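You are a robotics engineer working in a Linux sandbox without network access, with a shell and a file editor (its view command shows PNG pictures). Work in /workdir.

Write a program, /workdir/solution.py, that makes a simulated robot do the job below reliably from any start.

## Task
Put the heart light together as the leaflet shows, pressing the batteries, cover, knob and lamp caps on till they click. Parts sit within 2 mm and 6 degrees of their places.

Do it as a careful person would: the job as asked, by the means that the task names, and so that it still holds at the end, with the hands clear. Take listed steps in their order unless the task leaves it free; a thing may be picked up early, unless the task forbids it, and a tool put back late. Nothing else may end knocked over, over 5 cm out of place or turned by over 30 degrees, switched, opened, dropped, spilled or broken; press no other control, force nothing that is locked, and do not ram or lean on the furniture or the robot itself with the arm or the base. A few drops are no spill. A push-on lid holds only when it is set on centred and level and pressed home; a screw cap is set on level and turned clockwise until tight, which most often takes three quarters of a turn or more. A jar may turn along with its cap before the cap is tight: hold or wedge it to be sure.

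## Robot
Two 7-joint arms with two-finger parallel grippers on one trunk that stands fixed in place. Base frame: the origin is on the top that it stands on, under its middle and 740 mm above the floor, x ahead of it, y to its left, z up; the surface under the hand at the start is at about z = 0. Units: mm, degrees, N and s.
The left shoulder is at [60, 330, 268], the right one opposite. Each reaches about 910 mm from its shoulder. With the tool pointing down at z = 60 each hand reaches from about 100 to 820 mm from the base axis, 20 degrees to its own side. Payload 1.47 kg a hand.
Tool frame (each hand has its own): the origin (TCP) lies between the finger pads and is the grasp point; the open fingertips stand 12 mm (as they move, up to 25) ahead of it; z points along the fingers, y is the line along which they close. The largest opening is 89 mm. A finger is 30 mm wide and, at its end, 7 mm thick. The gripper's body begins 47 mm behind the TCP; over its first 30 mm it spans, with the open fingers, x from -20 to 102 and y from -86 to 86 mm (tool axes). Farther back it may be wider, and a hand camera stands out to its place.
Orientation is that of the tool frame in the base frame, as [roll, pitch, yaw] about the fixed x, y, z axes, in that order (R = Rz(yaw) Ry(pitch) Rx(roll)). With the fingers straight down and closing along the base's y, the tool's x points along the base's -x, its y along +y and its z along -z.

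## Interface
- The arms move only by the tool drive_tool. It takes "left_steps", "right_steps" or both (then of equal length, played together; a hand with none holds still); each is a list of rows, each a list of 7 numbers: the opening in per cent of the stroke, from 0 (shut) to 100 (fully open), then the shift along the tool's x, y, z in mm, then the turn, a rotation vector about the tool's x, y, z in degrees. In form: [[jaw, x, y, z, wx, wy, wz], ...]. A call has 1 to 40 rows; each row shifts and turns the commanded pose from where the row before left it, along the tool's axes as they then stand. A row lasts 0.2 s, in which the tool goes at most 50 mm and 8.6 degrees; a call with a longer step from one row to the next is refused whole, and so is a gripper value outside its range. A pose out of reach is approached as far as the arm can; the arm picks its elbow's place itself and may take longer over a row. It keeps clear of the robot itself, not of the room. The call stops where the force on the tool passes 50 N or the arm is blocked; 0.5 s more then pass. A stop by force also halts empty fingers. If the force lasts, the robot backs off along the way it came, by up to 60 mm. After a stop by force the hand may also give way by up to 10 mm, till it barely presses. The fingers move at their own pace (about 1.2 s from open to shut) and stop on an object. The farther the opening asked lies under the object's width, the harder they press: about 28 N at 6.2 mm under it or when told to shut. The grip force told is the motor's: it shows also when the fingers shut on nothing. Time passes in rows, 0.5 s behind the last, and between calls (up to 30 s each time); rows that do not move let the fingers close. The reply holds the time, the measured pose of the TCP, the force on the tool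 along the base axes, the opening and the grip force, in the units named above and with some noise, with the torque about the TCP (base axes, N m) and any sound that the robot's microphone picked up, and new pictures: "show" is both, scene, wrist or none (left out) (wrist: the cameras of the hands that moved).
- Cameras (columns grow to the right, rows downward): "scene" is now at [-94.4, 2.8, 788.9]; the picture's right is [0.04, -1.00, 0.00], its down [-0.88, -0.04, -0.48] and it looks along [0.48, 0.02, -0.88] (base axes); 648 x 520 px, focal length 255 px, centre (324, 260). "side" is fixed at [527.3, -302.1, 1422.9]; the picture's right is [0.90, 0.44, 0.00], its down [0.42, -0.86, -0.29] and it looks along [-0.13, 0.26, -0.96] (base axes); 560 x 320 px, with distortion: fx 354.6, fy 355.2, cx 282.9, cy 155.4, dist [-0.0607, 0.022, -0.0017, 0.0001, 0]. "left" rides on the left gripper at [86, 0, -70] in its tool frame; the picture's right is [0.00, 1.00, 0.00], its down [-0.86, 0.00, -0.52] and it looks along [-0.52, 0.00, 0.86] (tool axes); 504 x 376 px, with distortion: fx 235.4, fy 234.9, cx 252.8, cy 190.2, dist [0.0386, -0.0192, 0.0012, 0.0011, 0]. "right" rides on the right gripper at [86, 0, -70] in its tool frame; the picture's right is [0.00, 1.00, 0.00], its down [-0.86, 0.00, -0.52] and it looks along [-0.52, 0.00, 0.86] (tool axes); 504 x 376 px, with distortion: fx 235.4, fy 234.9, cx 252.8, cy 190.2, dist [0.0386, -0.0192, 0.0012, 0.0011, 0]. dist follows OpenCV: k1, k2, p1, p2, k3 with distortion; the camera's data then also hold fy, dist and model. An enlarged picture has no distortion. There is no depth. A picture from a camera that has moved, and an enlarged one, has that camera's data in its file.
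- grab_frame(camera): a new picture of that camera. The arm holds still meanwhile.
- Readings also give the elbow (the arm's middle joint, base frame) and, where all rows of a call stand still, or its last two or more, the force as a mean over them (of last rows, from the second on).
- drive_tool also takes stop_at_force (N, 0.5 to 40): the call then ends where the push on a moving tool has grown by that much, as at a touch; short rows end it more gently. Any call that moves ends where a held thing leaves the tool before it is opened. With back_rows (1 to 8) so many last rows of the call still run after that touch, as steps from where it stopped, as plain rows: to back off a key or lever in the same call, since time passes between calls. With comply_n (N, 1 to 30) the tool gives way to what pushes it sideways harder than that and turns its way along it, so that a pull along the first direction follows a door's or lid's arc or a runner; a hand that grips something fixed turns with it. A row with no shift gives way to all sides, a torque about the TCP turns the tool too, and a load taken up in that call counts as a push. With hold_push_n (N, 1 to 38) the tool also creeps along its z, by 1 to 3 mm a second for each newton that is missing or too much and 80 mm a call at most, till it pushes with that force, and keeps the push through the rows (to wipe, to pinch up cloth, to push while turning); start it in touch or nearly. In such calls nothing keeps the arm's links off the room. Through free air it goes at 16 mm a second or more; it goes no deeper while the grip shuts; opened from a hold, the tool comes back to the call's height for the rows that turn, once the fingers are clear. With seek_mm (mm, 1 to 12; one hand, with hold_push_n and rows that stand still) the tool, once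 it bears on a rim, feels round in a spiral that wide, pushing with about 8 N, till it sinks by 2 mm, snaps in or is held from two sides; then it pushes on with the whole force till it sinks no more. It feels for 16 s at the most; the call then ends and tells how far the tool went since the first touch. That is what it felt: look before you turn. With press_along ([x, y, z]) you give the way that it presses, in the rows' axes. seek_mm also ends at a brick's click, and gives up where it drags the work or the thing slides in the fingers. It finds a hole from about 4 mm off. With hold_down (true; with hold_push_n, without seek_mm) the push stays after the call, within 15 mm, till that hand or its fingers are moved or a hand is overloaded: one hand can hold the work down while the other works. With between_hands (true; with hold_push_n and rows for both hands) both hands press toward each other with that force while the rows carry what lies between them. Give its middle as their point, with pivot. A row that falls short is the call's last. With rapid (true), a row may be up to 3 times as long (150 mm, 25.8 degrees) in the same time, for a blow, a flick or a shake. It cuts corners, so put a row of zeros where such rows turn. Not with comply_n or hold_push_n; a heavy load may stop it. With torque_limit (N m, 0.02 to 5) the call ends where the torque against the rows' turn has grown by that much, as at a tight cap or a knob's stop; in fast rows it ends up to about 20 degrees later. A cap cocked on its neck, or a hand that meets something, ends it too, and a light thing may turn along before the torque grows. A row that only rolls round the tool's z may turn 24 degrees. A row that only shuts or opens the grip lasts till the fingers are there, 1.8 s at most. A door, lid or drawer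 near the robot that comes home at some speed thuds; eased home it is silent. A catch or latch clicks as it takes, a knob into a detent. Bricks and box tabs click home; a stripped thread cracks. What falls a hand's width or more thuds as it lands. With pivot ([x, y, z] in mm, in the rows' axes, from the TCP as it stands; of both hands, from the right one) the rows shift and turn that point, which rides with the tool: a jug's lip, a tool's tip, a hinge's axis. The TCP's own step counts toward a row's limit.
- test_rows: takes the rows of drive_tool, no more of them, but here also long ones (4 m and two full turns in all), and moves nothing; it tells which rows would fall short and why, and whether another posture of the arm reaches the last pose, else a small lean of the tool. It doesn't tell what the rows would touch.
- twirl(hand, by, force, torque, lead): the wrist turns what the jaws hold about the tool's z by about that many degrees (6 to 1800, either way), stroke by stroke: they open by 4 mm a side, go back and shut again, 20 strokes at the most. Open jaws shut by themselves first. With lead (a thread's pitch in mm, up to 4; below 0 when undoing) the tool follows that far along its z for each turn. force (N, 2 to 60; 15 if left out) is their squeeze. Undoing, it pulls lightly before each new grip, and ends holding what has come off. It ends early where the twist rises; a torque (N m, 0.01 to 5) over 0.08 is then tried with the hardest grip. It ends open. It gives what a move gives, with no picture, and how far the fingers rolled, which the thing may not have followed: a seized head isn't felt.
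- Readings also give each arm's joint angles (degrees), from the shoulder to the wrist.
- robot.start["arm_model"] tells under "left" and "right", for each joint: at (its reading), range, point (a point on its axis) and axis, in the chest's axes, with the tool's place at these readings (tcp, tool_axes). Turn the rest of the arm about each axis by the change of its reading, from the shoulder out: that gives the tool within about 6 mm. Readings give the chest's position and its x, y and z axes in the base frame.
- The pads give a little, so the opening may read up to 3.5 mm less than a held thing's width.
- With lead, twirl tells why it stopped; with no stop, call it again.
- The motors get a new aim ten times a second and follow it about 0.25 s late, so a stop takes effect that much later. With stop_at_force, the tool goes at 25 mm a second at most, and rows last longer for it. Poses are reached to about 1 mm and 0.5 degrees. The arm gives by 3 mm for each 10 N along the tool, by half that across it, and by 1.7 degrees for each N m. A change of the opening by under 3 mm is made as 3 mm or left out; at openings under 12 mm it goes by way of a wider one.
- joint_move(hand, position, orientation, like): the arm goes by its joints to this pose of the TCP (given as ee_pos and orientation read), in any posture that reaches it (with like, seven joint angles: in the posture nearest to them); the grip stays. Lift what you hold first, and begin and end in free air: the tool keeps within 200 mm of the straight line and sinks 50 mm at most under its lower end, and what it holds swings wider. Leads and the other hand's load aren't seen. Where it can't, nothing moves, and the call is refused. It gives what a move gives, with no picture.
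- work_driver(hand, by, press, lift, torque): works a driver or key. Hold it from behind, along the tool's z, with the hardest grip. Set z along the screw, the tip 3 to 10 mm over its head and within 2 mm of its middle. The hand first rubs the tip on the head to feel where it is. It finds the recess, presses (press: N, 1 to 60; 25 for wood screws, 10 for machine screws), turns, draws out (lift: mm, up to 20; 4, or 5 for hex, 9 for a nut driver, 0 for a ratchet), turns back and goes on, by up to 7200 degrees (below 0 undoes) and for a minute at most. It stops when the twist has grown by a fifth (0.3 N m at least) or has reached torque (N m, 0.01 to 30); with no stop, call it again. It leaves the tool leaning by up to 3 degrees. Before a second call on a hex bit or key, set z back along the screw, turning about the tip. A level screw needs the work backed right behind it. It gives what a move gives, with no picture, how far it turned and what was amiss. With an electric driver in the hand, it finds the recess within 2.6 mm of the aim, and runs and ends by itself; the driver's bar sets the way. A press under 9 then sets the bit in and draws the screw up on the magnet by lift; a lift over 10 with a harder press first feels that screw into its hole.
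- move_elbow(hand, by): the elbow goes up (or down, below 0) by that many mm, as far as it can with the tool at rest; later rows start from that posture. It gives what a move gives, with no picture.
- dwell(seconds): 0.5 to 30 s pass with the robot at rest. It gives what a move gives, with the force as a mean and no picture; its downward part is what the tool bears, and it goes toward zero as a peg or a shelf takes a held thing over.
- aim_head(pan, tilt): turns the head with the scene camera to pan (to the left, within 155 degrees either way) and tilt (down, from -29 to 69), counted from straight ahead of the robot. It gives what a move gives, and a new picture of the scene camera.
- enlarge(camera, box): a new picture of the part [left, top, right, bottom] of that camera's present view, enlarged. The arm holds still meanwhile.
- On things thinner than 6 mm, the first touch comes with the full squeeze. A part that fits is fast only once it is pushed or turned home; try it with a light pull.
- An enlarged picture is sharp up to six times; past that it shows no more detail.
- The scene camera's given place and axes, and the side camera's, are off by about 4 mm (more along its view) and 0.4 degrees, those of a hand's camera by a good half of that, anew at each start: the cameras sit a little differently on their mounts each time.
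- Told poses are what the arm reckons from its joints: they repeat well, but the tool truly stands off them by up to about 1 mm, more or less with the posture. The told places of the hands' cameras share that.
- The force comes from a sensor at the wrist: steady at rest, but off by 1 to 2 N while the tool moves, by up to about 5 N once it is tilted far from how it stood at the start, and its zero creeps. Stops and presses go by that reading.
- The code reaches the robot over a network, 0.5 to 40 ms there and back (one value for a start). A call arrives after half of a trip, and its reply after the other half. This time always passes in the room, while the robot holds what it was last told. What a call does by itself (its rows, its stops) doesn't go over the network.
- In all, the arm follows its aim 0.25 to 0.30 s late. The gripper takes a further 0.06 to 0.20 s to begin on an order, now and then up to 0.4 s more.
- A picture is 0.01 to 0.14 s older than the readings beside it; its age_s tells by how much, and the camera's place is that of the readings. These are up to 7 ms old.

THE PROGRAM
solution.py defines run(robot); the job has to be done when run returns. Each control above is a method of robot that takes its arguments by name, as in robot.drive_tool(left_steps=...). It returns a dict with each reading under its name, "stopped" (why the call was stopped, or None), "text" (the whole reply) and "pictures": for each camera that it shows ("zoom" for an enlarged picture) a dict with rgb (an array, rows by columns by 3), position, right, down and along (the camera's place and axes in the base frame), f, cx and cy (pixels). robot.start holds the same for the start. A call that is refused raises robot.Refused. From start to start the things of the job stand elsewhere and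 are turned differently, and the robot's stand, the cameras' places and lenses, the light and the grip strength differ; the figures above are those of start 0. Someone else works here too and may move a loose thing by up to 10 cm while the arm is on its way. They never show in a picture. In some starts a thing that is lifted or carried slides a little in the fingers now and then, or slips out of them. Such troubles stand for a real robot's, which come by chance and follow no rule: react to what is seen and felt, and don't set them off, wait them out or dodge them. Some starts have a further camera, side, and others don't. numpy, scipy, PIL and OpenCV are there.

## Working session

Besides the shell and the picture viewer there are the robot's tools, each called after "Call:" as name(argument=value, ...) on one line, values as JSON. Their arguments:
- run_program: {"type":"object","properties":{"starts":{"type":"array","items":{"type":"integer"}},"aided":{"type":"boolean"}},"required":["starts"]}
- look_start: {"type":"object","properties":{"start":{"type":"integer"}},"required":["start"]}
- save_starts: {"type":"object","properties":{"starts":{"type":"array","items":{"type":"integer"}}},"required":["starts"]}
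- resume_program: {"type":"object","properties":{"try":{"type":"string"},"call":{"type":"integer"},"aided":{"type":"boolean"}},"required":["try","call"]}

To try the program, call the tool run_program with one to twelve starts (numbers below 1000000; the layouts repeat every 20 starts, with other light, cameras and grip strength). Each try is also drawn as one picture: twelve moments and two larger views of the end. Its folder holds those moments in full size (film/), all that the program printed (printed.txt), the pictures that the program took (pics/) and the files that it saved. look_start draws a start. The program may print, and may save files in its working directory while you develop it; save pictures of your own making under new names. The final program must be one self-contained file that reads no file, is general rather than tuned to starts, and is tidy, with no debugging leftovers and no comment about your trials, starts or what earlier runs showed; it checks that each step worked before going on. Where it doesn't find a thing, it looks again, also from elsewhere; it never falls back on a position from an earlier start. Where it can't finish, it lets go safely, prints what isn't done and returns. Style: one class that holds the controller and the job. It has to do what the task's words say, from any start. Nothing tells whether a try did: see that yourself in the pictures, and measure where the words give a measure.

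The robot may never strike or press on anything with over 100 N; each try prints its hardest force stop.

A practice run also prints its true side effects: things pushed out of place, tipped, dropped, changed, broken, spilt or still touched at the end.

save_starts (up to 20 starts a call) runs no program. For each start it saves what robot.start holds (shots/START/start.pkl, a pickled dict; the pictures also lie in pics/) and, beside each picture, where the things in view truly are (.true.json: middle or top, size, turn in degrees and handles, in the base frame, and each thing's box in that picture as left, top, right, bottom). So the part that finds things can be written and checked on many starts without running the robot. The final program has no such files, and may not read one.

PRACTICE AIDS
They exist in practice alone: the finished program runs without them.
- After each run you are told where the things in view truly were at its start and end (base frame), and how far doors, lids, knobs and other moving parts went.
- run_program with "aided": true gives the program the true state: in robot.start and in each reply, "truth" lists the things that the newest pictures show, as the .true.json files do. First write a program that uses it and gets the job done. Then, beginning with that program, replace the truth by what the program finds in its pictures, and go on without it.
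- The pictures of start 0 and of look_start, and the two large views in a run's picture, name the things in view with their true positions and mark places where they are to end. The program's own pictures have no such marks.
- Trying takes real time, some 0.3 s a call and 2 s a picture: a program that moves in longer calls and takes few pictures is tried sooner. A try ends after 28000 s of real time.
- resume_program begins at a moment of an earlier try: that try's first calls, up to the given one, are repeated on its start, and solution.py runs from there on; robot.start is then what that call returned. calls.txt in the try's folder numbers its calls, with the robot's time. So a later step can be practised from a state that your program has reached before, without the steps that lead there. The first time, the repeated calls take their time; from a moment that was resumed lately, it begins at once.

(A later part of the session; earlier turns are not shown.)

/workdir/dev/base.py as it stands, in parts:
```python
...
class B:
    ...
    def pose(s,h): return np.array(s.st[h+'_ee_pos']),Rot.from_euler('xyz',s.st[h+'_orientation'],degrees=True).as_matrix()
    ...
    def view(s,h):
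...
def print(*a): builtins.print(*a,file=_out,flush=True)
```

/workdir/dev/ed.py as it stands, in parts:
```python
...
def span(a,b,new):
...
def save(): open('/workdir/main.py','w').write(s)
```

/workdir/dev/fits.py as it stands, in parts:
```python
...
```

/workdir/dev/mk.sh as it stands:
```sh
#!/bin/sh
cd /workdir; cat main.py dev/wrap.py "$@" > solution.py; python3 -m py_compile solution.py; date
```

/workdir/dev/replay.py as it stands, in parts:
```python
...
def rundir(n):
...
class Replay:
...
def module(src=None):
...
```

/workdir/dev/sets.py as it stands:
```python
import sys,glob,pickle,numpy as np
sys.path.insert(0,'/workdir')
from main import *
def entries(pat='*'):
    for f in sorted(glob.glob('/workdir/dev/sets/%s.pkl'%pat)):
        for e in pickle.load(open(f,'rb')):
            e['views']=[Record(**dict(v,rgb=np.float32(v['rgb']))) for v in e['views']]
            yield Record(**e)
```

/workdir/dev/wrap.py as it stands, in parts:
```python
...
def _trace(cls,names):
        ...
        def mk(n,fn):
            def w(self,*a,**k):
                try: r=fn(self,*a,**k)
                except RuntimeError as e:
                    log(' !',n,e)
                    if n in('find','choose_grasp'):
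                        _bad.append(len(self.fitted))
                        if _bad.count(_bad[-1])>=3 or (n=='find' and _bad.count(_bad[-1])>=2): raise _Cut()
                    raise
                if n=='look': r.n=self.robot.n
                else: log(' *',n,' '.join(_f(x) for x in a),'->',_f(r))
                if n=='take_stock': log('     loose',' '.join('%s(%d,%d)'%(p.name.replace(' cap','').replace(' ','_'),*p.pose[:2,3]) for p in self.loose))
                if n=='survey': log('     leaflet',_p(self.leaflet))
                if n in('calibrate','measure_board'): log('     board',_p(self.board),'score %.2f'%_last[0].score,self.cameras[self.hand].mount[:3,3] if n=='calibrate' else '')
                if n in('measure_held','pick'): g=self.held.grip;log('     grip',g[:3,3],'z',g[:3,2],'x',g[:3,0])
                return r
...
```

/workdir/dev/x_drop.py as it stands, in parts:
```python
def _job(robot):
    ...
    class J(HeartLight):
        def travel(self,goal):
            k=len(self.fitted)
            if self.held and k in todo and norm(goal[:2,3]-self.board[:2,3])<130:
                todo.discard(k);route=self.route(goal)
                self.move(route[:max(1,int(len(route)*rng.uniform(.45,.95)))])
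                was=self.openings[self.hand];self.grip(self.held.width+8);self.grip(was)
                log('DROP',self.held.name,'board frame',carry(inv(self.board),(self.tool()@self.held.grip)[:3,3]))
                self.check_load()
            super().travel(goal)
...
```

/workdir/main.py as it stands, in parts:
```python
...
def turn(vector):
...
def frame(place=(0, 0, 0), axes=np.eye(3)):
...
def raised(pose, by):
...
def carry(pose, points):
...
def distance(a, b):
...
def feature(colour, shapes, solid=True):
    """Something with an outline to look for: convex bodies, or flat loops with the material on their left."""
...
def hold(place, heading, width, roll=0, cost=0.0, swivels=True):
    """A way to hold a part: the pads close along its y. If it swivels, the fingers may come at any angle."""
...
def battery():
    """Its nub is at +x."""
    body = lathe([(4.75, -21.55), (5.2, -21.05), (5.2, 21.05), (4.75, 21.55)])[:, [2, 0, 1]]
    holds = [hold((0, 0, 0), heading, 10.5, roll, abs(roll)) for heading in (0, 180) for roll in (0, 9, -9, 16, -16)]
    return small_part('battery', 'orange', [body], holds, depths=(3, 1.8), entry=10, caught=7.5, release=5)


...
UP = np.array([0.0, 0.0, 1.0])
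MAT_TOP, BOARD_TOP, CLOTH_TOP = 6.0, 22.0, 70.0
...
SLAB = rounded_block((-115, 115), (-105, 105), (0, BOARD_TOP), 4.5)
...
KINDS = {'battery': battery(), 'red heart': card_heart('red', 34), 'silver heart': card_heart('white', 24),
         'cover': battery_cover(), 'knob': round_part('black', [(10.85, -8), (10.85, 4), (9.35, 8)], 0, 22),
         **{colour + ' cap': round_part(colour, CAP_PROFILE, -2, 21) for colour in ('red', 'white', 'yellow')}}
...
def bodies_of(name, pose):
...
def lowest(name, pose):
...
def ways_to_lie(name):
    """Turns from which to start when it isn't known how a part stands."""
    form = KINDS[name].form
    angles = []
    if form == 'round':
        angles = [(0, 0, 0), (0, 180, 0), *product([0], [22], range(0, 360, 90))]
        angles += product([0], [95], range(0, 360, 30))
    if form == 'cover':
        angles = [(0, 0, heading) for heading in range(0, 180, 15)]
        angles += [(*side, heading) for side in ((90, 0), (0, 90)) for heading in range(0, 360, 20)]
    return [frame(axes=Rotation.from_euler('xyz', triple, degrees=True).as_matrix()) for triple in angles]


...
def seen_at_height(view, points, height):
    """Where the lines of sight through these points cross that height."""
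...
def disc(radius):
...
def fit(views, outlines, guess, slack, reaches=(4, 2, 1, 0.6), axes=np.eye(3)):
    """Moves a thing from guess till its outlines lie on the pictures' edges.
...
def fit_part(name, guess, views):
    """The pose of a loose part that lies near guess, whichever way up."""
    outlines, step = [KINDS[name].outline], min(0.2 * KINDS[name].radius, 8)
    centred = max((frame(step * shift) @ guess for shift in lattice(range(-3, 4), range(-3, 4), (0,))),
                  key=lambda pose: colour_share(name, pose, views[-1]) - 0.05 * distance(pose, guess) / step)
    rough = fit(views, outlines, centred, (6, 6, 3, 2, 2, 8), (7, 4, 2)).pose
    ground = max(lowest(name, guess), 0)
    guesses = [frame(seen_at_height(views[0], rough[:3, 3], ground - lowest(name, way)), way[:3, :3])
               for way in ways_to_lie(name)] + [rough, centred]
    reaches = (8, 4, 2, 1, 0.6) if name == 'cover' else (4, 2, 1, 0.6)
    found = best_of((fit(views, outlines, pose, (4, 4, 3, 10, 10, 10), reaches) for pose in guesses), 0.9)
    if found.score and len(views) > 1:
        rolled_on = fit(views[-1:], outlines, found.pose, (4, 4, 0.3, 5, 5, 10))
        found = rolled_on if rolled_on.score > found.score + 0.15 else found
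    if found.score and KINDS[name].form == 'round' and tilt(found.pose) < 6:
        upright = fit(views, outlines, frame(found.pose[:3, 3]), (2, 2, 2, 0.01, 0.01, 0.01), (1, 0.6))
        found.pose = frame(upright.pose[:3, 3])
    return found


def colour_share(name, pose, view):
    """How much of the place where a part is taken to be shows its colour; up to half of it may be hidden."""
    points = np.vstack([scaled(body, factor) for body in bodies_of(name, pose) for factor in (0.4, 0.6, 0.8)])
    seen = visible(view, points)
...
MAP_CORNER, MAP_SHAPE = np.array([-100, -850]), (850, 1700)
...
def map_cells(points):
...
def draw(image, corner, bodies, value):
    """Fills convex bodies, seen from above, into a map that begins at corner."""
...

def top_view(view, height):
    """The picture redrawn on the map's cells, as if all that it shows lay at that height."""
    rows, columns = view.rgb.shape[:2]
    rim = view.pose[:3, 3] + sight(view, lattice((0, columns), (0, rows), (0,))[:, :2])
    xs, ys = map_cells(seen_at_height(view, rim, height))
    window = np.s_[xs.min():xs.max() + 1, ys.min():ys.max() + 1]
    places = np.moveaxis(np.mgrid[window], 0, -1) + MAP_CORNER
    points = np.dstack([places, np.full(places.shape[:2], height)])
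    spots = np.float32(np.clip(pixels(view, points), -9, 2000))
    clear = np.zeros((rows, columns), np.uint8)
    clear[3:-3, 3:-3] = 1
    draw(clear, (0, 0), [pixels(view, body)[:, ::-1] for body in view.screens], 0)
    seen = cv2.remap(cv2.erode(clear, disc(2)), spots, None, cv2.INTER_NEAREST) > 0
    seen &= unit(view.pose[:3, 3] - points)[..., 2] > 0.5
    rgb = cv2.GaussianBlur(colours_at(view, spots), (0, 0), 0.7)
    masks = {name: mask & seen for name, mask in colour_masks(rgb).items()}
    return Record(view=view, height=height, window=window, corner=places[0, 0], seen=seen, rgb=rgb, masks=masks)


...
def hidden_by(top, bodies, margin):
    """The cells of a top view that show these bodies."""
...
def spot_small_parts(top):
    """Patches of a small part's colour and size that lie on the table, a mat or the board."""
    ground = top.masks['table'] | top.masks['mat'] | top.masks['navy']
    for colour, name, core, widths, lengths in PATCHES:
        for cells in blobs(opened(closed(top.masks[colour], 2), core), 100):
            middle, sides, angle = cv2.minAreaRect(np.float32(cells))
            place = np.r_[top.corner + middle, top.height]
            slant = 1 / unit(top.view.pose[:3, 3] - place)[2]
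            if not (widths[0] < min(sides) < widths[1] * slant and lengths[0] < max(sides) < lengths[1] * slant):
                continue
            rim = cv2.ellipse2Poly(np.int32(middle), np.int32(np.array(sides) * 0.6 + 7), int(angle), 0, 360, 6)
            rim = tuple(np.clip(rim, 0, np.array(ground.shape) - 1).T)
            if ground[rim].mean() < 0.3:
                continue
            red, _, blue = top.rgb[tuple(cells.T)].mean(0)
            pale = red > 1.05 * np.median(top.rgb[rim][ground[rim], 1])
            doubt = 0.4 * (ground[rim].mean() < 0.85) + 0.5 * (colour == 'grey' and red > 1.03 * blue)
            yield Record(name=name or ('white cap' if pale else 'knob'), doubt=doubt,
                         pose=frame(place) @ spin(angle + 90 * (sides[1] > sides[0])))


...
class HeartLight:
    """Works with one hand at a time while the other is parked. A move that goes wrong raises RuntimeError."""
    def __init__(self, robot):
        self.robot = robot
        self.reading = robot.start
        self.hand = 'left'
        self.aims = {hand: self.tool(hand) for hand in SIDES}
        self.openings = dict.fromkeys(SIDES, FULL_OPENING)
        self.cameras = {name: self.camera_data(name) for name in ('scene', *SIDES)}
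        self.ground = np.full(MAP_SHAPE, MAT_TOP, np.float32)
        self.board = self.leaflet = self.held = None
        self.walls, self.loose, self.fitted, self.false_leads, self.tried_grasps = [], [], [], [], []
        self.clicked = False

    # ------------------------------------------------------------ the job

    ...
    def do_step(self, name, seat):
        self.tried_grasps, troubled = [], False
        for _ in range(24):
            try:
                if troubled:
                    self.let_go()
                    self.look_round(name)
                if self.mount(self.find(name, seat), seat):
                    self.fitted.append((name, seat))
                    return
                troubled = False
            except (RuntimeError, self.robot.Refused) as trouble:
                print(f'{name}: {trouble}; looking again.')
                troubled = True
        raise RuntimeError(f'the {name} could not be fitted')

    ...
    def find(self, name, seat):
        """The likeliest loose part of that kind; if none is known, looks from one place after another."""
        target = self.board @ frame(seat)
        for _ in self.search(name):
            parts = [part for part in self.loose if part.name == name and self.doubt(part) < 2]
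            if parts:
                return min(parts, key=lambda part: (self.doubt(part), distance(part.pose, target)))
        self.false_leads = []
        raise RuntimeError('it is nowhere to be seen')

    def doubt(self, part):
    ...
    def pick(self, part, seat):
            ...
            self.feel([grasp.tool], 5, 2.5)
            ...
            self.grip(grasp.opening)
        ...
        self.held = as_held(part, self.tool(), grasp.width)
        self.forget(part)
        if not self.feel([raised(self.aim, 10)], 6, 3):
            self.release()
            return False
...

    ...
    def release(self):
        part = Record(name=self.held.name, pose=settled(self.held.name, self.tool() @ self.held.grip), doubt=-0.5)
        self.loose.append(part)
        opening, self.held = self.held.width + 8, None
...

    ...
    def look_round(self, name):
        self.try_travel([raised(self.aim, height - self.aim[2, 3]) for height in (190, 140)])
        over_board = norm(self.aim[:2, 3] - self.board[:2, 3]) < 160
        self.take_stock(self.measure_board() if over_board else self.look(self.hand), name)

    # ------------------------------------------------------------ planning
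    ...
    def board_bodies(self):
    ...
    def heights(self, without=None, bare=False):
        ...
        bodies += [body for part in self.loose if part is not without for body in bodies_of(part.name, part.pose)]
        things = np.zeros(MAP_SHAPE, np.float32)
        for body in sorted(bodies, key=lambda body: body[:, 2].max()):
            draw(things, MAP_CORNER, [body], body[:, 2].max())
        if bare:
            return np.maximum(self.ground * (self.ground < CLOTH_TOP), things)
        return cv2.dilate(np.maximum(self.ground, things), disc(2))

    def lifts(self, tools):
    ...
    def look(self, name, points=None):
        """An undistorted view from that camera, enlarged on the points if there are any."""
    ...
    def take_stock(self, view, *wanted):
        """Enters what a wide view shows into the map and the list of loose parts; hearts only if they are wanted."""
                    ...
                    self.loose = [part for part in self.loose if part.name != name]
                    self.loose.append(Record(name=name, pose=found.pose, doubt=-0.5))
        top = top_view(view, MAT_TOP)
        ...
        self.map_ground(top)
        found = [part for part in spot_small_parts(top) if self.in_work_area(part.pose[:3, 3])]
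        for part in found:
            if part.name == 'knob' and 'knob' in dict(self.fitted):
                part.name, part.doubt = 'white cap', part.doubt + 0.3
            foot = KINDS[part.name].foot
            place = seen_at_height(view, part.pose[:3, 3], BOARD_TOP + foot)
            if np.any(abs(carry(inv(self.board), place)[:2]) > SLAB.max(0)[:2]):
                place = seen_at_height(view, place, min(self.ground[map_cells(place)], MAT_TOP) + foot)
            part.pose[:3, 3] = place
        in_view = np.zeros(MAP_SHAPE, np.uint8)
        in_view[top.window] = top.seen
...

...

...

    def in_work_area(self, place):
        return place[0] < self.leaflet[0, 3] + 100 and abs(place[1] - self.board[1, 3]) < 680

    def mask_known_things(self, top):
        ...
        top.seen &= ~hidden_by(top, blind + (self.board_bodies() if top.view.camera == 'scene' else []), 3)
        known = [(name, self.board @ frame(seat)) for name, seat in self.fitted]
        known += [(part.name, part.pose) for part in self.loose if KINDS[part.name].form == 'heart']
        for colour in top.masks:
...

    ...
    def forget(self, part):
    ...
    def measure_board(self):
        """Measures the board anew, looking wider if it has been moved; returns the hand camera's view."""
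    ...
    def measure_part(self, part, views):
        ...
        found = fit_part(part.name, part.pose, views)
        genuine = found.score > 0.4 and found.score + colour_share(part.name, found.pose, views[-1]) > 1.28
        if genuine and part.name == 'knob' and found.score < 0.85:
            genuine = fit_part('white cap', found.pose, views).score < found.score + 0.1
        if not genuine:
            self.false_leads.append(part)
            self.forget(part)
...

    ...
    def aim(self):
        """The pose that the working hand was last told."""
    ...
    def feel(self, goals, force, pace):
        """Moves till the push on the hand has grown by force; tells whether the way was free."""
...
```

```bash
cd /workdir; cp main.py dev/main_020.py; cat > e_tmp.py <<'E'
from dev.ed import *
rep("""for roll in (0, 9, -9, 16, -16)]
""","""for roll in (0, 9, -9, 16, -16)]
    holds += [hold((0.5, 0, 0), heading, 44, cost=70, swivels=False) for heading in (90, 270)]
""")
rep("""        angles += product([0], [95], range(0, 360, 30))
""","""        angles += [*product([0], [95], range(0, 360, 30)), *product([0], [135], range(0, 360, 45))]
""")
rep("""        found.pose = frame(upright.pose[:3, 3])
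    return found
""","""        found.pose = frame(upright.pose[:3, 3])
    if found.score and name == 'cover' and abs(found.pose[2, 2]) > 0.8:
        upright, upturned = sorted((found.pose, found.pose @ frame(-UP, turn([180, 0, 0]))), key=tilt)
        handle = fit(views, [feature('pink', KINDS[name].bodies[1:])], upright, (1, 1, 0.3, 0.1, 0.1, 0.1), (1.5, 1))
        found.pose = upright if handle.score > 0.1 else upturned
    return found
""")
rep("""    ground = top.masks['table'] | top.masks['mat'] | top.masks['navy']
""","""    ground = top.masks['table'] | top.masks['mat'] | top.masks['navy']
""")
rep("""            if ground[rim].mean() < 0.3:
                continue
            red, _, blue = top.rgb[tuple(cells.T)].mean(0)
            pale = red > 1.05 * np.median(top.rgb[rim][ground[rim], 1])
""","""            if (ground | top.board)[rim].mean() < 0.3:
                continue
            red, _, blue = top.rgb[tuple(cells.T)].mean(0)
            pale = ground[rim].any() and red > 1.05 * np.median(top.rgb[rim][ground[rim], 1])
""")
rep("""        known = [(name, self.board @ frame(seat)) for name, seat in self.fitted]
""","""        top.board = hidden_by(top, self.board_bodies(), 0)
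        covered_up = 'red heart' if 'silver heart' in dict(self.fitted) else None
        known = [(name, self.board @ frame(seat)) for name, seat in self.fitted if name != covered_up]
""")
rep("""            foot = KINDS[part.name].foot
            place = seen_at_height(view, part.pose[:3, 3], BOARD_TOP + foot)
            if np.any(abs(carry(inv(self.board), place)[:2]) > SLAB.max(0)[:2]):
                place = seen_at_height(view, place, min(self.ground[map_cells(place)], MAT_TOP) + foot)
            part.pose[:3, 3] = place
""","""            places = seen_at_height(view, part.pose[:3, 3], levels[:, None] + KINDS[part.name].foot)
            part.pose[:3, 3] = places[np.argmax(floor[map_cells(places)] >= levels)]
""")
rep("""        for part in found:
            if part.name == 'knob' and""","""        floor = pile_up(np.minimum(self.ground, MAT_TOP), self.board_bodies())
        levels = np.array([BOARD_TOP + 10, BOARD_TOP, MAT_TOP, 0])
        for part in found:
            if part.name == 'knob' and""")
rep("""        things = np.zeros(MAP_SHAPE, np.float32)
        for body in sorted(bodies, key=lambda body: body[:, 2].max()):
            draw(things, MAP_CORNER, [body], body[:, 2].max())
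        if bare:
            return np.maximum(self.ground * (self.ground < CLOTH_TOP), things)
        return cv2.dilate(np.maximum(self.ground, things), disc(2))
""","""        if bare:
            return pile_up(self.ground * (self.ground < CLOTH_TOP), bodies)
        return cv2.dilate(pile_up(self.ground, bodies), disc(2))
""")
rep("""def top_view(view, height):""",'''def pile_up(ground, bodies):
    """A map of the ground's height with these bodies on it."""
    tops = np.zeros(MAP_SHAPE, np.float32)
    for body in sorted(bodies, key=lambda body: body[:, 2].max()):
        draw(tops, MAP_CORNER, [body], body[:, 2].max())
    return np.maximum(ground, tops)


def top_view(view, height):''')
rep("self.doubt(part) < 2]","self.doubt(part) < 1.5]")
rep("doubt=-0.5)\n        self.loose.append(part)","doubt=-0.7)\n        self.loose.append(part)")
rep("pose=found.pose, doubt=-0.5))","pose=found.pose, doubt=-0.7))")
rep("for _ in range(24):","for _ in range(40):")
rep("""        genuine = found.score > 0.4 and found.score + colour_share(part.name, found.pose, views[-1]) > 1.28
        if genuine and part.name == 'knob' and found.score < 0.85:
            genuine = fit_part('white cap', found.pose, views).score < found.score + 0.1
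        if not genuine:
""","""        witnesses = views if found.score > 0.75 else views[-1:] if found.score > 0.4 else []
        genuine = any(found.score + colour_share(part.name, found.pose, view) > 1.28 for view in witnesses)
        if genuine and part.name == 'knob' and found.score < 0.85:
            genuine = fit_part('white cap', found.pose, views[:1]).score < found.score + 0.1
        if not genuine or any(distance(found.pose, self.board @ frame(seat)) < 4 for _, seat in self.fitted
                              if _ == part.name):
""".replace("for _, seat in self.fitted\n                              if _ == part.name","\n                              for name, seat in self.fitted if name == part.name").replace("< 4 \n","< 4\n"))
save()
E
python3 e_tmp.py; awk 'length>120' main.py; python3 - <<'E'
import sys;sys.path.insert(0,'/workdir')
from main import *
print(SLAB[:,2].max(), np.vstack(bodies_of('silver heart',frame((0,0,32))))[:,2].max())
E
for s in 40 43 44 48 51; do python3 dev/fits.py 20.$s cover 200 330 | head -14; done
```

```text
22.0 32.0
20.40 222 1 old 1.00 new 1.00 col [1.0] [ 345.5 -377.1   16.6] 0
20.40 225 2 old 0.99 new 0.99 col [1.0, 1.0] [ 345.4 -377.1   16.6] 0
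20.40 245 1 old 0.66 new 0.66 col [1.0] [398.9 -25.7  32.8] 11
20.40 248 2 old 0.00 new 0.37 col [0.98, 0.98] [399.  -25.7  31.8] 169
20.40 277 1 old 0.74 new 0.74 col [0.98] [395.1 -16.1  43.3] 167
20.40 280 2 old 0.95 new 0.95 col [0.97, 1.0] [395.3 -11.6  49. ] 13
20.40 286 3 old 0.93 new 0.93 col [0.98, 1.0, 1.0] [394.6 -11.1  49.1] 13
20.43 211 1 old 0.51 new 0.51 col [1.0] [ 331.  -120.1   11.6] 173
20.43 214 2 old 0.72 new 0.72 col [0.94, 1.0] [ 337.6 -112.9   26.9] 71
20.43 221 3 old 0.97 new 0.97 col [1.0, 1.0, 1.0] [ 338.4 -117.6   25.7] 43
20.43 225 4 old 0.99 new 0.99 col [1.0, 1.0, 1.0, 1.0] [ 338.5 -117.2   26.3] 43
20.43 240 1 old 0.51 new 0.51 col [0.99] [ 337.8 -123.6   29.2] 92
20.43 243 2 old 0.43 new 0.43 col [0.99, 1.0] [ 340.3 -123.7   29.8] 92
20.43 260 1 old 1.00 new 1.00 col [1.0] [160.5  36.4  19.9] 180
20.43 263 2 old 0.99 new 0.99 col [1.0, 1.0] [160.5  36.4  20. ] 180
20.43 277 1 old 1.00 new 1.00 col [1.0] [160.1  36.9  20. ] 179
20.43 282 2 old 0.96 new 0.96 col [1.0, 0.99] [160.2  37.1  19.4] 179
20.43 296 1 old 1.00 new 1.00 col [1.0] [160.4  37.   19.2] 180
20.43 299 2 old 0.98 new 0.98 col [1.0, 1.0] [160.3  37.1  19.3] 180
20.43 313 1 old 0.97 new 0.97 col [1.0] [160.4  37.4  19.6] 179
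20.43 319 2 old 0.86 new 0.86 col [1.0, 1.0] [160.4  37.1  20.1] 1
20.44 200 2 old 0.88 new 0.88 col [1.0, 1.0] [ 409.  -553.9   16. ] 0
20.44 220 1 old 0.63 new 0.63 col [0.96] [ 380.2 -258.6   25.2] 75
20.44 223 2 old 0.49 new 0.49 col [0.93, 0.88] [ 381.6 -256.7   21.8] 84
20.44 237 1 old 0.00 new 0.34 col [0.12] [ 375.  -243.6   33.1] 92
20.44 246 1 old 0.74 new 0.74 col [0.97] [ 381.7 -256.5   29.1] 74
20.44 249 2 old 0.81 new 0.81 col [0.98, 1.0] [ 382.6 -254.2   33.4] 72
20.44 268 1 old 0.99 new 0.99 col [1.0] [180.2 -19.3  10.3] 0
20.44 271 2 old 0.99 new 0.99 col [1.0, 1.0] [180.2 -19.3  10.3] 0
20.48 219 1 old 0.69 new 0.69 col [1.0] [ 378.6 -104.4   32.1] 174
20.48 222 2 old 0.96 new 0.96 col [1.0, 1.0] [ 382.5 -103.4   49.7] 6
20.48 225 3 old 0.92 new 0.92 col [1.0, 1.0, 1.0] [ 382.5 -103.4   49.7] 6
20.51 243 1 old 1.00 new 1.00 col [1.0] [ 499.8 -475.    16.5] 0
20.51 246 2 old 0.00 new 0.12 col [0.16, 0.05] [ 480.5 -457.2   35.5] 92
20.51 256 1 old 1.00 new 1.00 col [1.0] [ 435.  -413.6   16. ] 0
20.51 259 2 old 0.96 new 0.96 col [1.0, 1.0] [ 435.  -413.8   15.6] 1
20.51 278 1 old 0.68 new 0.68 col [1.0] [ 388.  -119.8   35.5] 174
20.51 281 2 old 0.40 new 0.40 col [1.0, 0.95] [ 386.3 -120.2   31.1] 171
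20.51 284 3 old 0.56 new 0.56 col [1.0, 0.99, 1.0] [ 391.7 -119.8   44.6] 170
20.51 287 4 old 0.84 new 0.84 col [1.0, 1.0, 1.0, 1.0] [ 395.9 -114.8   49. ] 5
```

```bash
cd /workdir; cat > e_tmp.py <<'E'
from dev.ed import *
rep("""    guesses = [frame(seen_at_height(views[0], rough[:3, 3], ground - lowest(name, way)), way[:3, :3])
               for way in ways_to_lie(name)] + [rough, centred]
""","""    guesses = [frame(seen_at_height(views[0], rough[:3, 3], ground + lift - lowest(name, way)), way[:3, :3])
               for lift in (0, 8, 16) for way in ways_to_lie(name)] + [rough, centred]
""")
rep("abs(found.pose[2, 2]) > 0.8","abs(found.pose[2, 2]) > 0.6")
save()
E
python3 e_tmp.py
cat > dev/stock.py <<'E'
"""dev/stock.py RUN.START from to : what the current take_stock finds on the board in an old run's wide views"""
import sys,io,contextlib,copy,numpy as np
sys.path.insert(0,'/workdir/dev');sys.path.insert(0,'/workdir')
from replay import *
import main
from multiprocessing import Pool
def one(a):
    run,lo,hi=a[0],int(a[1]),int(a[2]);out=[]
    g=module(open(rundir(run)+'/solution.py').read());H=g['HeartLight'];t0=H.take_stock
    def ts(self,view,*w):
        if lo<=view.n<=hi and view.camera!='scene':
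            J=main.HeartLight.__new__(main.HeartLight);J.__dict__.update(self.__dict__);J.ground=self.ground.copy()
            J.loose=[p for p in self.loose if 'heart' in p.name];J.take_stock(view)
            f=['%s(%d,%d,%d)%.1f'%(p.name[:3],*p.pose[:3,3],p.doubt) for p in J.loose if p.pose[2,3]>25 and 'heart' not in p.name]
            out.append('%d:%s'%(view.n,'+'.join(f)) if f else '.')
        return t0(self,view,*w)
    H.take_stock=ts
    with contextlib.redirect_stdout(io.StringIO()):
        try: g['run'](Replay(run,hi+1))
        except End as e: pass
    print(run,' '.join(out),flush=True)
if __name__=='__main__':
    A=sys.argv[1:];Pool(2,maxtasksperchild=1).map(one,[A[i:i+3] for i in range(0,len(A),3)],1)
E
time python3 dev/stock.py 20.40 1 647 20.48 1 700 20.49 1 700 20.50 1 329 20.51 1 1156 20.53 1 518; for s in 40 43 48 51; do python3 dev/fits.py 20.$s cover 200 290 | awk '$7<0.9'; done
```

```text
20.40 . 52:bat(399,49,27)0.4 . 94:bat(394,45,27)0.4 . . . 193:kno(343,82,30)0.4+kno(401,68,30)0.4 197:kno(310,53,30)0.4 . 240:kno(397,-6,30)0.9+cov(389,-14,32)0.4 244:whi(378,-46,32)0.9+cov(400,-23,32)0.4 252:whi(431,-4,32)0.9+cov(406,-13,32)0.4 . . . . 269:kno(399,-8,30)0.9+whi(443,7,32)0.4+cov(388,-4,32)0.4 272:cov(381,-13,42)0.4 276:cov(402,-22,32)0.4 . . . . . 525:red(361,30,32)0.4 . . . . . 551:whi(307,9,32)0.7 554:red(365,29,32)0.4+whi(378,51,42)0.7 557:red(362,30,32)0.4 560:red(364,28,32)0.4 . . . . 578:red(361,29,32)0.4 581:red(362,25,32)0.4+whi(373,48,32)0.7 584:red(365,26,32)0.4 . . . . . 610:red(363,28,32)0.4 613:red(362,27,32)0.4+whi(378,51,41)0.7+whi(402,73,32)0.7 616:red(365,26,32)0.4 . . . 632:whi(307,10,32)0.7 635:red(365,29,32)0.4+whi(374,47,32)0.7 638:red(362,31,32)0.4+whi(443,5,32)0.4 642:red(364,28,32)0.4
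20.48 . . 81:bat(382,-50,27)0.4 85:bat(376,-48,27)0.4 . . . . . 205:kno(302,-89,30)0.4 208:kno(351,-64,30)0.9+cov(376,-93,31)0.4 . 214:cov(386,-118,42)0.4 218:kno(386,-21,30)0.4+cov(385,-114,32)0.4 . . . . . . . . . . 529:whi(385,-96,32)0.4+whi(385,-23,32)0.4 533:red(448,37,32)0.4 538:whi(368,-45,42)1.2+whi(428,-18,32)0.4 . . . . . . . . . . . . . . 594:red(468,-63,32)0.4+whi(429,-18,32)0.4 599:whi(368,-50,42)0.7+whi(428,-19,32)0.4 . . . . . 621:red(468,-61,32)0.4+whi(429,-17,32)0.4 626:whi(365,-51,42)0.7+whi(428,-19,32)0.4 . . . . . . . . . 660:whi(429,-17,32)0.4 664:whi(381,-96,32)0.7+whi(428,-15,32)0.4 678:whi(384,-97,31)0.4+whi(429,-15,31)0.4 682:whi(388,-96,32)0.7+whi(431,-86,32)0.7 699:whi(427,-14,32)0.4
20.50 . . . . . . . . 176:whi(306,-61,32)0.4 . . 223:whi(440,-121,32)0.4+cov(402,-107,32)0.4 226:kno(366,-77,30)0.4+whi(440,-123,31)0.4+cov(395,-105,31)0.4 . 233:whi(489,-150,31)0.4+cov(398,-99,31)0.4 236:cov(407,-108,32)0.4 239:kno(426,-22,30)0.4+cov(402,-98,42)0.4 242:kno(316,-86,40)0.4+kno(368,-68,30)0.4+kno(453,26,30)0.4+cov(409,-111,32)0.4 245:cov(411,-109,32)0.4 . . . . 263:cov(399,-109,32)0.4 266:cov(402,-98,42)0.4 269:cov(412,-104,32)0.4 . . . . . 293:kno(393,-35,30)0.4+cov(399,-109,32)0.4 297:cov(401,-97,42)0.4 300:cov(411,-103,32)0.4 305:whi(440,-122,31)0.4+cov(396,-104,31)0.4 . 312:kno(307,-139,30)0.4+whi(490,-149,32)0.4+cov(400,-101,32)0.4 315:kno(296,-79,30)0.4+cov(407,-108,31)0.4 318:kno(427,-22,30)0.4+cov(402,-98,42)0.4 321:kno(308,-94,30)0.4+kno(368,-68,30)0.4+kno(453,26,30)0.4+cov(409,-112,32)0.4 324:cov(410,-110,32)0.4
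20.49 . . . . . 138:whi(385,-46,32)0.4 . 168:kno(427,-168,30)0.4 . . . . 256:red(415,40,32)0.4 . . . . . . . . . 314:kno(427,-32,40)0.9 . . . . . . 439:whi(320,-175,32)0.4 . . . 531:whi(320,-175,32)0.0 . . . . . . . 579:whi(335,-176,32)0.3 583:whi(321,-85,32)0.7 588:whi(319,-86,32)0.7 . 597:whi(390,-83,42)0.7+whi(391,7,42)0.4 . . . . . . 627:whi(334,-176,31)0.0 631:whi(319,-84,32)0.7 636:whi(320,-84,32)0.7 . 645:whi(390,-83,42)0.7+whi(391,8,42)0.4 649:red(452,-120,32)0.4 . 657:whi(334,-176,32)0.0 . . . 670:whi(390,7,42)0.4+whi(452,-85,32)0.4 674:red(444,-117,32)0.4 . 682:whi(335,-175,32)0.0 . . . 695:whi(383,18,31)0.4
20.53 . 55:bat(368,45,27)0.0 63:kno(375,-28,30)0.4+bat(369,44,27)0.4 . . . . . . . . . . . . . . . . 275:cov(330,-73,42)0.4 279:cov(332,-73,41)0.4 . . . . 408:red(295,-25,32)0.4 412:red(293,-30,32)0.4 . . 422:red(295,-25,32)0.4+whi(300,-4,32)0.7 425:red(292,-21,32)0.4 428:red(294,-24,32)0.4+whi(308,1,42)0.4 431:red(296,-25,32)0.4 . . . 447:red(293,-22,32)0.4+whi(301,-3,32)0.7 450:red(292,-26,32)0.4+whi(310,-2,42)0.7 453:red(292,-21,32)0.4+whi(336,-60,32)0.4 456:red(296,-25,32)0.4 . . . . 479:red(293,-22,32)0.4+whi(301,-4,32)0.7 482:red(292,-25,32)0.4+whi(310,-1,42)0.7 485:red(291,-21,32)0.4+whi(335,-59,32)0.4 488:red(296,-25,32)0.4 494:red(290,-27,32)0.4 . . 504:red(295,-24,32)0.4+whi(300,-3,32)0.7 507:red(292,-21,32)0.4 510:red(294,-24,32)0.4+whi(307,0,42)0.7 513:red(296,-25,32)0.4
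20.51 . 54:bat(393,15,27)0.0 61:bat(393,15,27)0.0 . . . . . 214:kno(383,-34,30)0.4 218:kno(359,-89,29)0.4 . . . 273:kno(345,-76,30)0.4+kno(386,-110,30)0.9+whi(412,-108,32)0.9+cov(395,-124,32)0.4 277:whi(349,-139,32)0.4+kno(398,-121,30)0.9+cov(386,-113,32)0.4 . . . . . . . . . . . . . . . 749:yel(374,-129,42)0.4 . . . 821:red(342,-73,32)0.4+red(397,-15,32)0.4+whi(369,-85,42)0.4+whi(395,-119,32)0.7 . . . . . . . . 997:yel(370,-122,42)0.4 . 1004:yel(370,-124,42)0.4 1007:yel(372,-124,41)0.4 1010:yel(371,-123,42)0.4 1013:yel(373,-124,42)0.4 1016:yel(371,-122,42)0.4 . . . . 1034:whi(366,-62,42)0.4+whi(381,-33,32)0.7+whi(408,-8,32)0.7 1038:whi(390,-114,32)0.7 1041:yel(371,-123,42)0.4 . . . . . 1064:whi(366,-63,42)0.4+whi(382,-34,32)0.7+whi(408,-9,32)0.7 1068:whi(390,-115,32)0.7 1071:yel(372,-124,42)0.4 . . . . . . 1107:yel(371,-121,41)0.4 . 1114:yel(366,-119,42)0.4 1117:yel(372,-124,42)0.4 1120:yel(371,-123,42)0.4 1123:yel(372,-124,42)0.4 1126:yel(371,-123,42)0.4 . . . . 1145:whi(365,-62,42)0.4+whi(406,-10,32)0.7 1148:whi(390,-114,32)0.7 1151:yel(372,-124,42)0.4
20.40 248 2 old 0.00 new 0.84 col [0.99, 1.0] [394.6 -12.2  48.6] 13
20.43 211 1 old 0.51 new 0.51 col [1.0] [ 331.  -120.1   11.6] 173
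20.43 214 2 old 0.72 new 0.64 col [1.0, 1.0] [ 338.2 -116.5   23.6] 158
20.43 240 1 old 0.51 new 0.51 col [0.99] [ 337.8 -123.6   29.2] 92
20.43 243 2 old 0.43 new 0.43 col [0.99, 1.0] [ 340.3 -123.7   29.8] 92
20.51 246 2 old 0.00 new 0.13 col [0.09, 0.72] [ 487.8 -466.1   52. ] 89
20.51 281 2 old 0.40 new 0.89 col [1.0, 1.0] [ 395.9 -114.8   49.1] 5
20.51 284 3 old 0.56 new 0.87 col [1.0, 1.0, 1.0] [ 396.  -114.8   49. ] 5
20.51 287 4 old 0.84 new 0.85 col [1.0, 1.0, 1.0, 1.0] [ 395.9 -114.8   49.1] 5
real	3m46.528s
user	6m45.367s
sys	0m10.116s
```

```bash
cd /workdir; cat > e_tmp.py <<'E'
from dev.ed import *
rep("""        self.clicked = False

""","""        self.strays = set()  # the kinds of which a part may have fallen on the board
        self.clicked = False

""")
rep("""        self.false_leads = []
        raise RuntimeError('it is nowhere""","""        self.false_leads = []
        self.strays.add(name)
        raise RuntimeError('it is nowhere""")
rep("""        self.forget(part)
        if not self.feel([raised(self.aim, 10)], 6, 3):""","""        self.forget(part)
        self.loose = [other for other in self.loose if not self.over_board(other.pose)]
        if not self.feel([raised(self.aim, 10)], 6, 3):""")
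rep("""        over_board = norm(self.aim[:2, 3] - self.board[:2, 3]) < 160
        self.take_stock(self.measure_board() if over_board else self.look(self.hand), name)
""","""        if self.over_board(self.aim, margin=40):
            self.strays.add(name)
            self.take_stock(self.measure_board(), name)
        else:
            self.take_stock(self.look(self.hand), name)
""")
span("        found = [part for part in spot_small_parts(top)","        in_view = np.zeros(","""        found = list(self.small_parts_in(top, self.strays.intersection(wanted)))
""")
rep("""    def in_work_area(self, place):
        return place[0] < self.leaflet[0, 3] + 100 and abs(place[1] - self.board[1, 3]) < 680
""",'''    def small_parts_in(self, top, strays):
        """The small parts in a top view, set on what lies under them; on the board only those kinds count."""
        floor = pile_up(np.minimum(self.ground, MAT_TOP), self.board_bodies())
        levels = np.array([BOARD_TOP + 10, BOARD_TOP, MAT_TOP, 0])
        for part in spot_small_parts(top):
            if part.name == 'knob' and 'knob' in dict(self.fitted):
                part.name, part.doubt = 'white cap', part.doubt + 0.3
            places = seen_at_height(top.view, part.pose[:3, 3], levels[:, None] + KINDS[part.name].foot)
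            x, y, _ = part.pose[:3, 3] = places[np.argmax(floor[map_cells(places)] >= levels)]
            in_work_area = x < self.leaflet[0, 3] + 100 and abs(y - self.board[1, 3]) < 680
            if in_work_area and (part.name in strays or not self.over_board(part.pose)):
                yield part

    def over_board(self, pose, margin=0):
        return np.all(abs((inv(self.board) @ pose)[:2, 3]) < SLAB.max(0)[:2] + margin)
''')
rep("""            if (ground | top.board)[rim].mean() < 0.3:
                continue
""","""            surrounded = (ground | top.board)[rim].mean()
            if surrounded < 0.3:
                continue
""")
rep("0.4 * (ground[rim].mean() < 0.85)","0.4 * (surrounded < 0.85)")
save()
E
python3 e_tmp.py; awk 'length>120' main.py; grep -n -A26 'def take_stock' main.py; sed -i 's/rng.uniform(.45,.95)/rng.uniform(.55,.92)/' dev/x_drop.py; sed -i "s/_bad.count(_bad\[-1\])>=3 or (n=='find' and _bad.count(_bad\[-1\])>=2)/_bad.count(_bad[-1])>=5 or (n=='find' and _bad.count(_bad[-1])>=3)/" dev/wrap.py;  sh dev/mk.sh dev/x_drop.py
```

```text
1177:    def take_stock(self, view, *wanted):
1178-        """Enters what a wide view shows into the map and the list of loose parts; hearts only if they are wanted."""
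1179-        for name in wanted:
1180-            if KINDS[name].form == 'heart' and name not in dict(self.fitted):
1181-                found = spot_heart(view, name, (19,) if view.camera == 'scene' else (19, 8, 40))
1182-                if found.score > 0.45 and colour_share(name, found.pose, view) > 0.5:
1183-                    self.loose = [part for part in self.loose if part.name != name]
1184-                    self.loose.append(Record(name=name, pose=found.pose, doubt=-0.7))
1185-        top = top_view(view, MAT_TOP)
1186-        self.mask_known_things(top)
1187-        self.map_ground(top)
1188-        found = list(self.small_parts_in(top, self.strays.intersection(wanted)))
1189-        in_view = np.zeros(MAP_SHAPE, np.uint8)
1190-        in_view[top.window] = top.seen
1191-        in_view = cv2.erode(in_view, disc(20))
1192-
1193-        def outdated(part):
1194-            replaced = any(distance(part.pose, new.pose) < 18 and (new.name == part.name or part.doubt >= 0)
1195-                           for new in found)
1196-            return replaced or (part.doubt >= 0 and in_view[map_cells(part.pose[:3, 3])])
1197-
1198-        self.loose = found + [part for part in self.loose if not outdated(part)]
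1199-
1200-    def small_parts_in(self, top, strays):
1201-        """The small parts in a top view, set on what lies under them; on the board only those kinds count."""
1202-        floor = pile_up(np.minimum(self.ground, MAT_TOP), self.board_bodies())
1203-        levels = np.array([BOARD_TOP + 10, BOARD_TOP, MAT_TOP, 0])
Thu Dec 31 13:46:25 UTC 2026
```

```bash
cd /workdir && ls && cat dev/x_drop.py && wc -l main.py solution.py
```

```text
__pycache__
dev
e_tmp.py
main.py
pics
runs
shots
solution.py
start0
v
def _job(robot):
    rng=np.random.default_rng(int(abs(robot.start['pictures']['scene']['f']*1000+robot.start['left_ee_pos'][0]*77)))
    todo={int(rng.integers(0,2)),int(rng.integers(2,4)),4 if rng.random()<.6 else 5,*map(int,rng.choice(range(6,16),2,replace=False))}
    log('DROPS',todo)
    class J(HeartLight):
        def travel(self,goal):
            k=len(self.fitted)
            if self.held and k in todo and norm(goal[:2,3]-self.board[:2,3])<130:
                todo.discard(k);route=self.route(goal)
                self.move(route[:max(1,int(len(route)*rng.uniform(.55,.92)))])
                was=self.openings[self.hand];self.grip(self.held.width+8);self.grip(was)
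                log('DROP',self.held.name,'board frame',carry(inv(self.board),(self.tool()@self.held.grip)[:3,3]))
                self.check_load()
            super().travel(goal)
    J(robot).assemble()
  1452 main.py
  1541 solution.py
  2993 total
```

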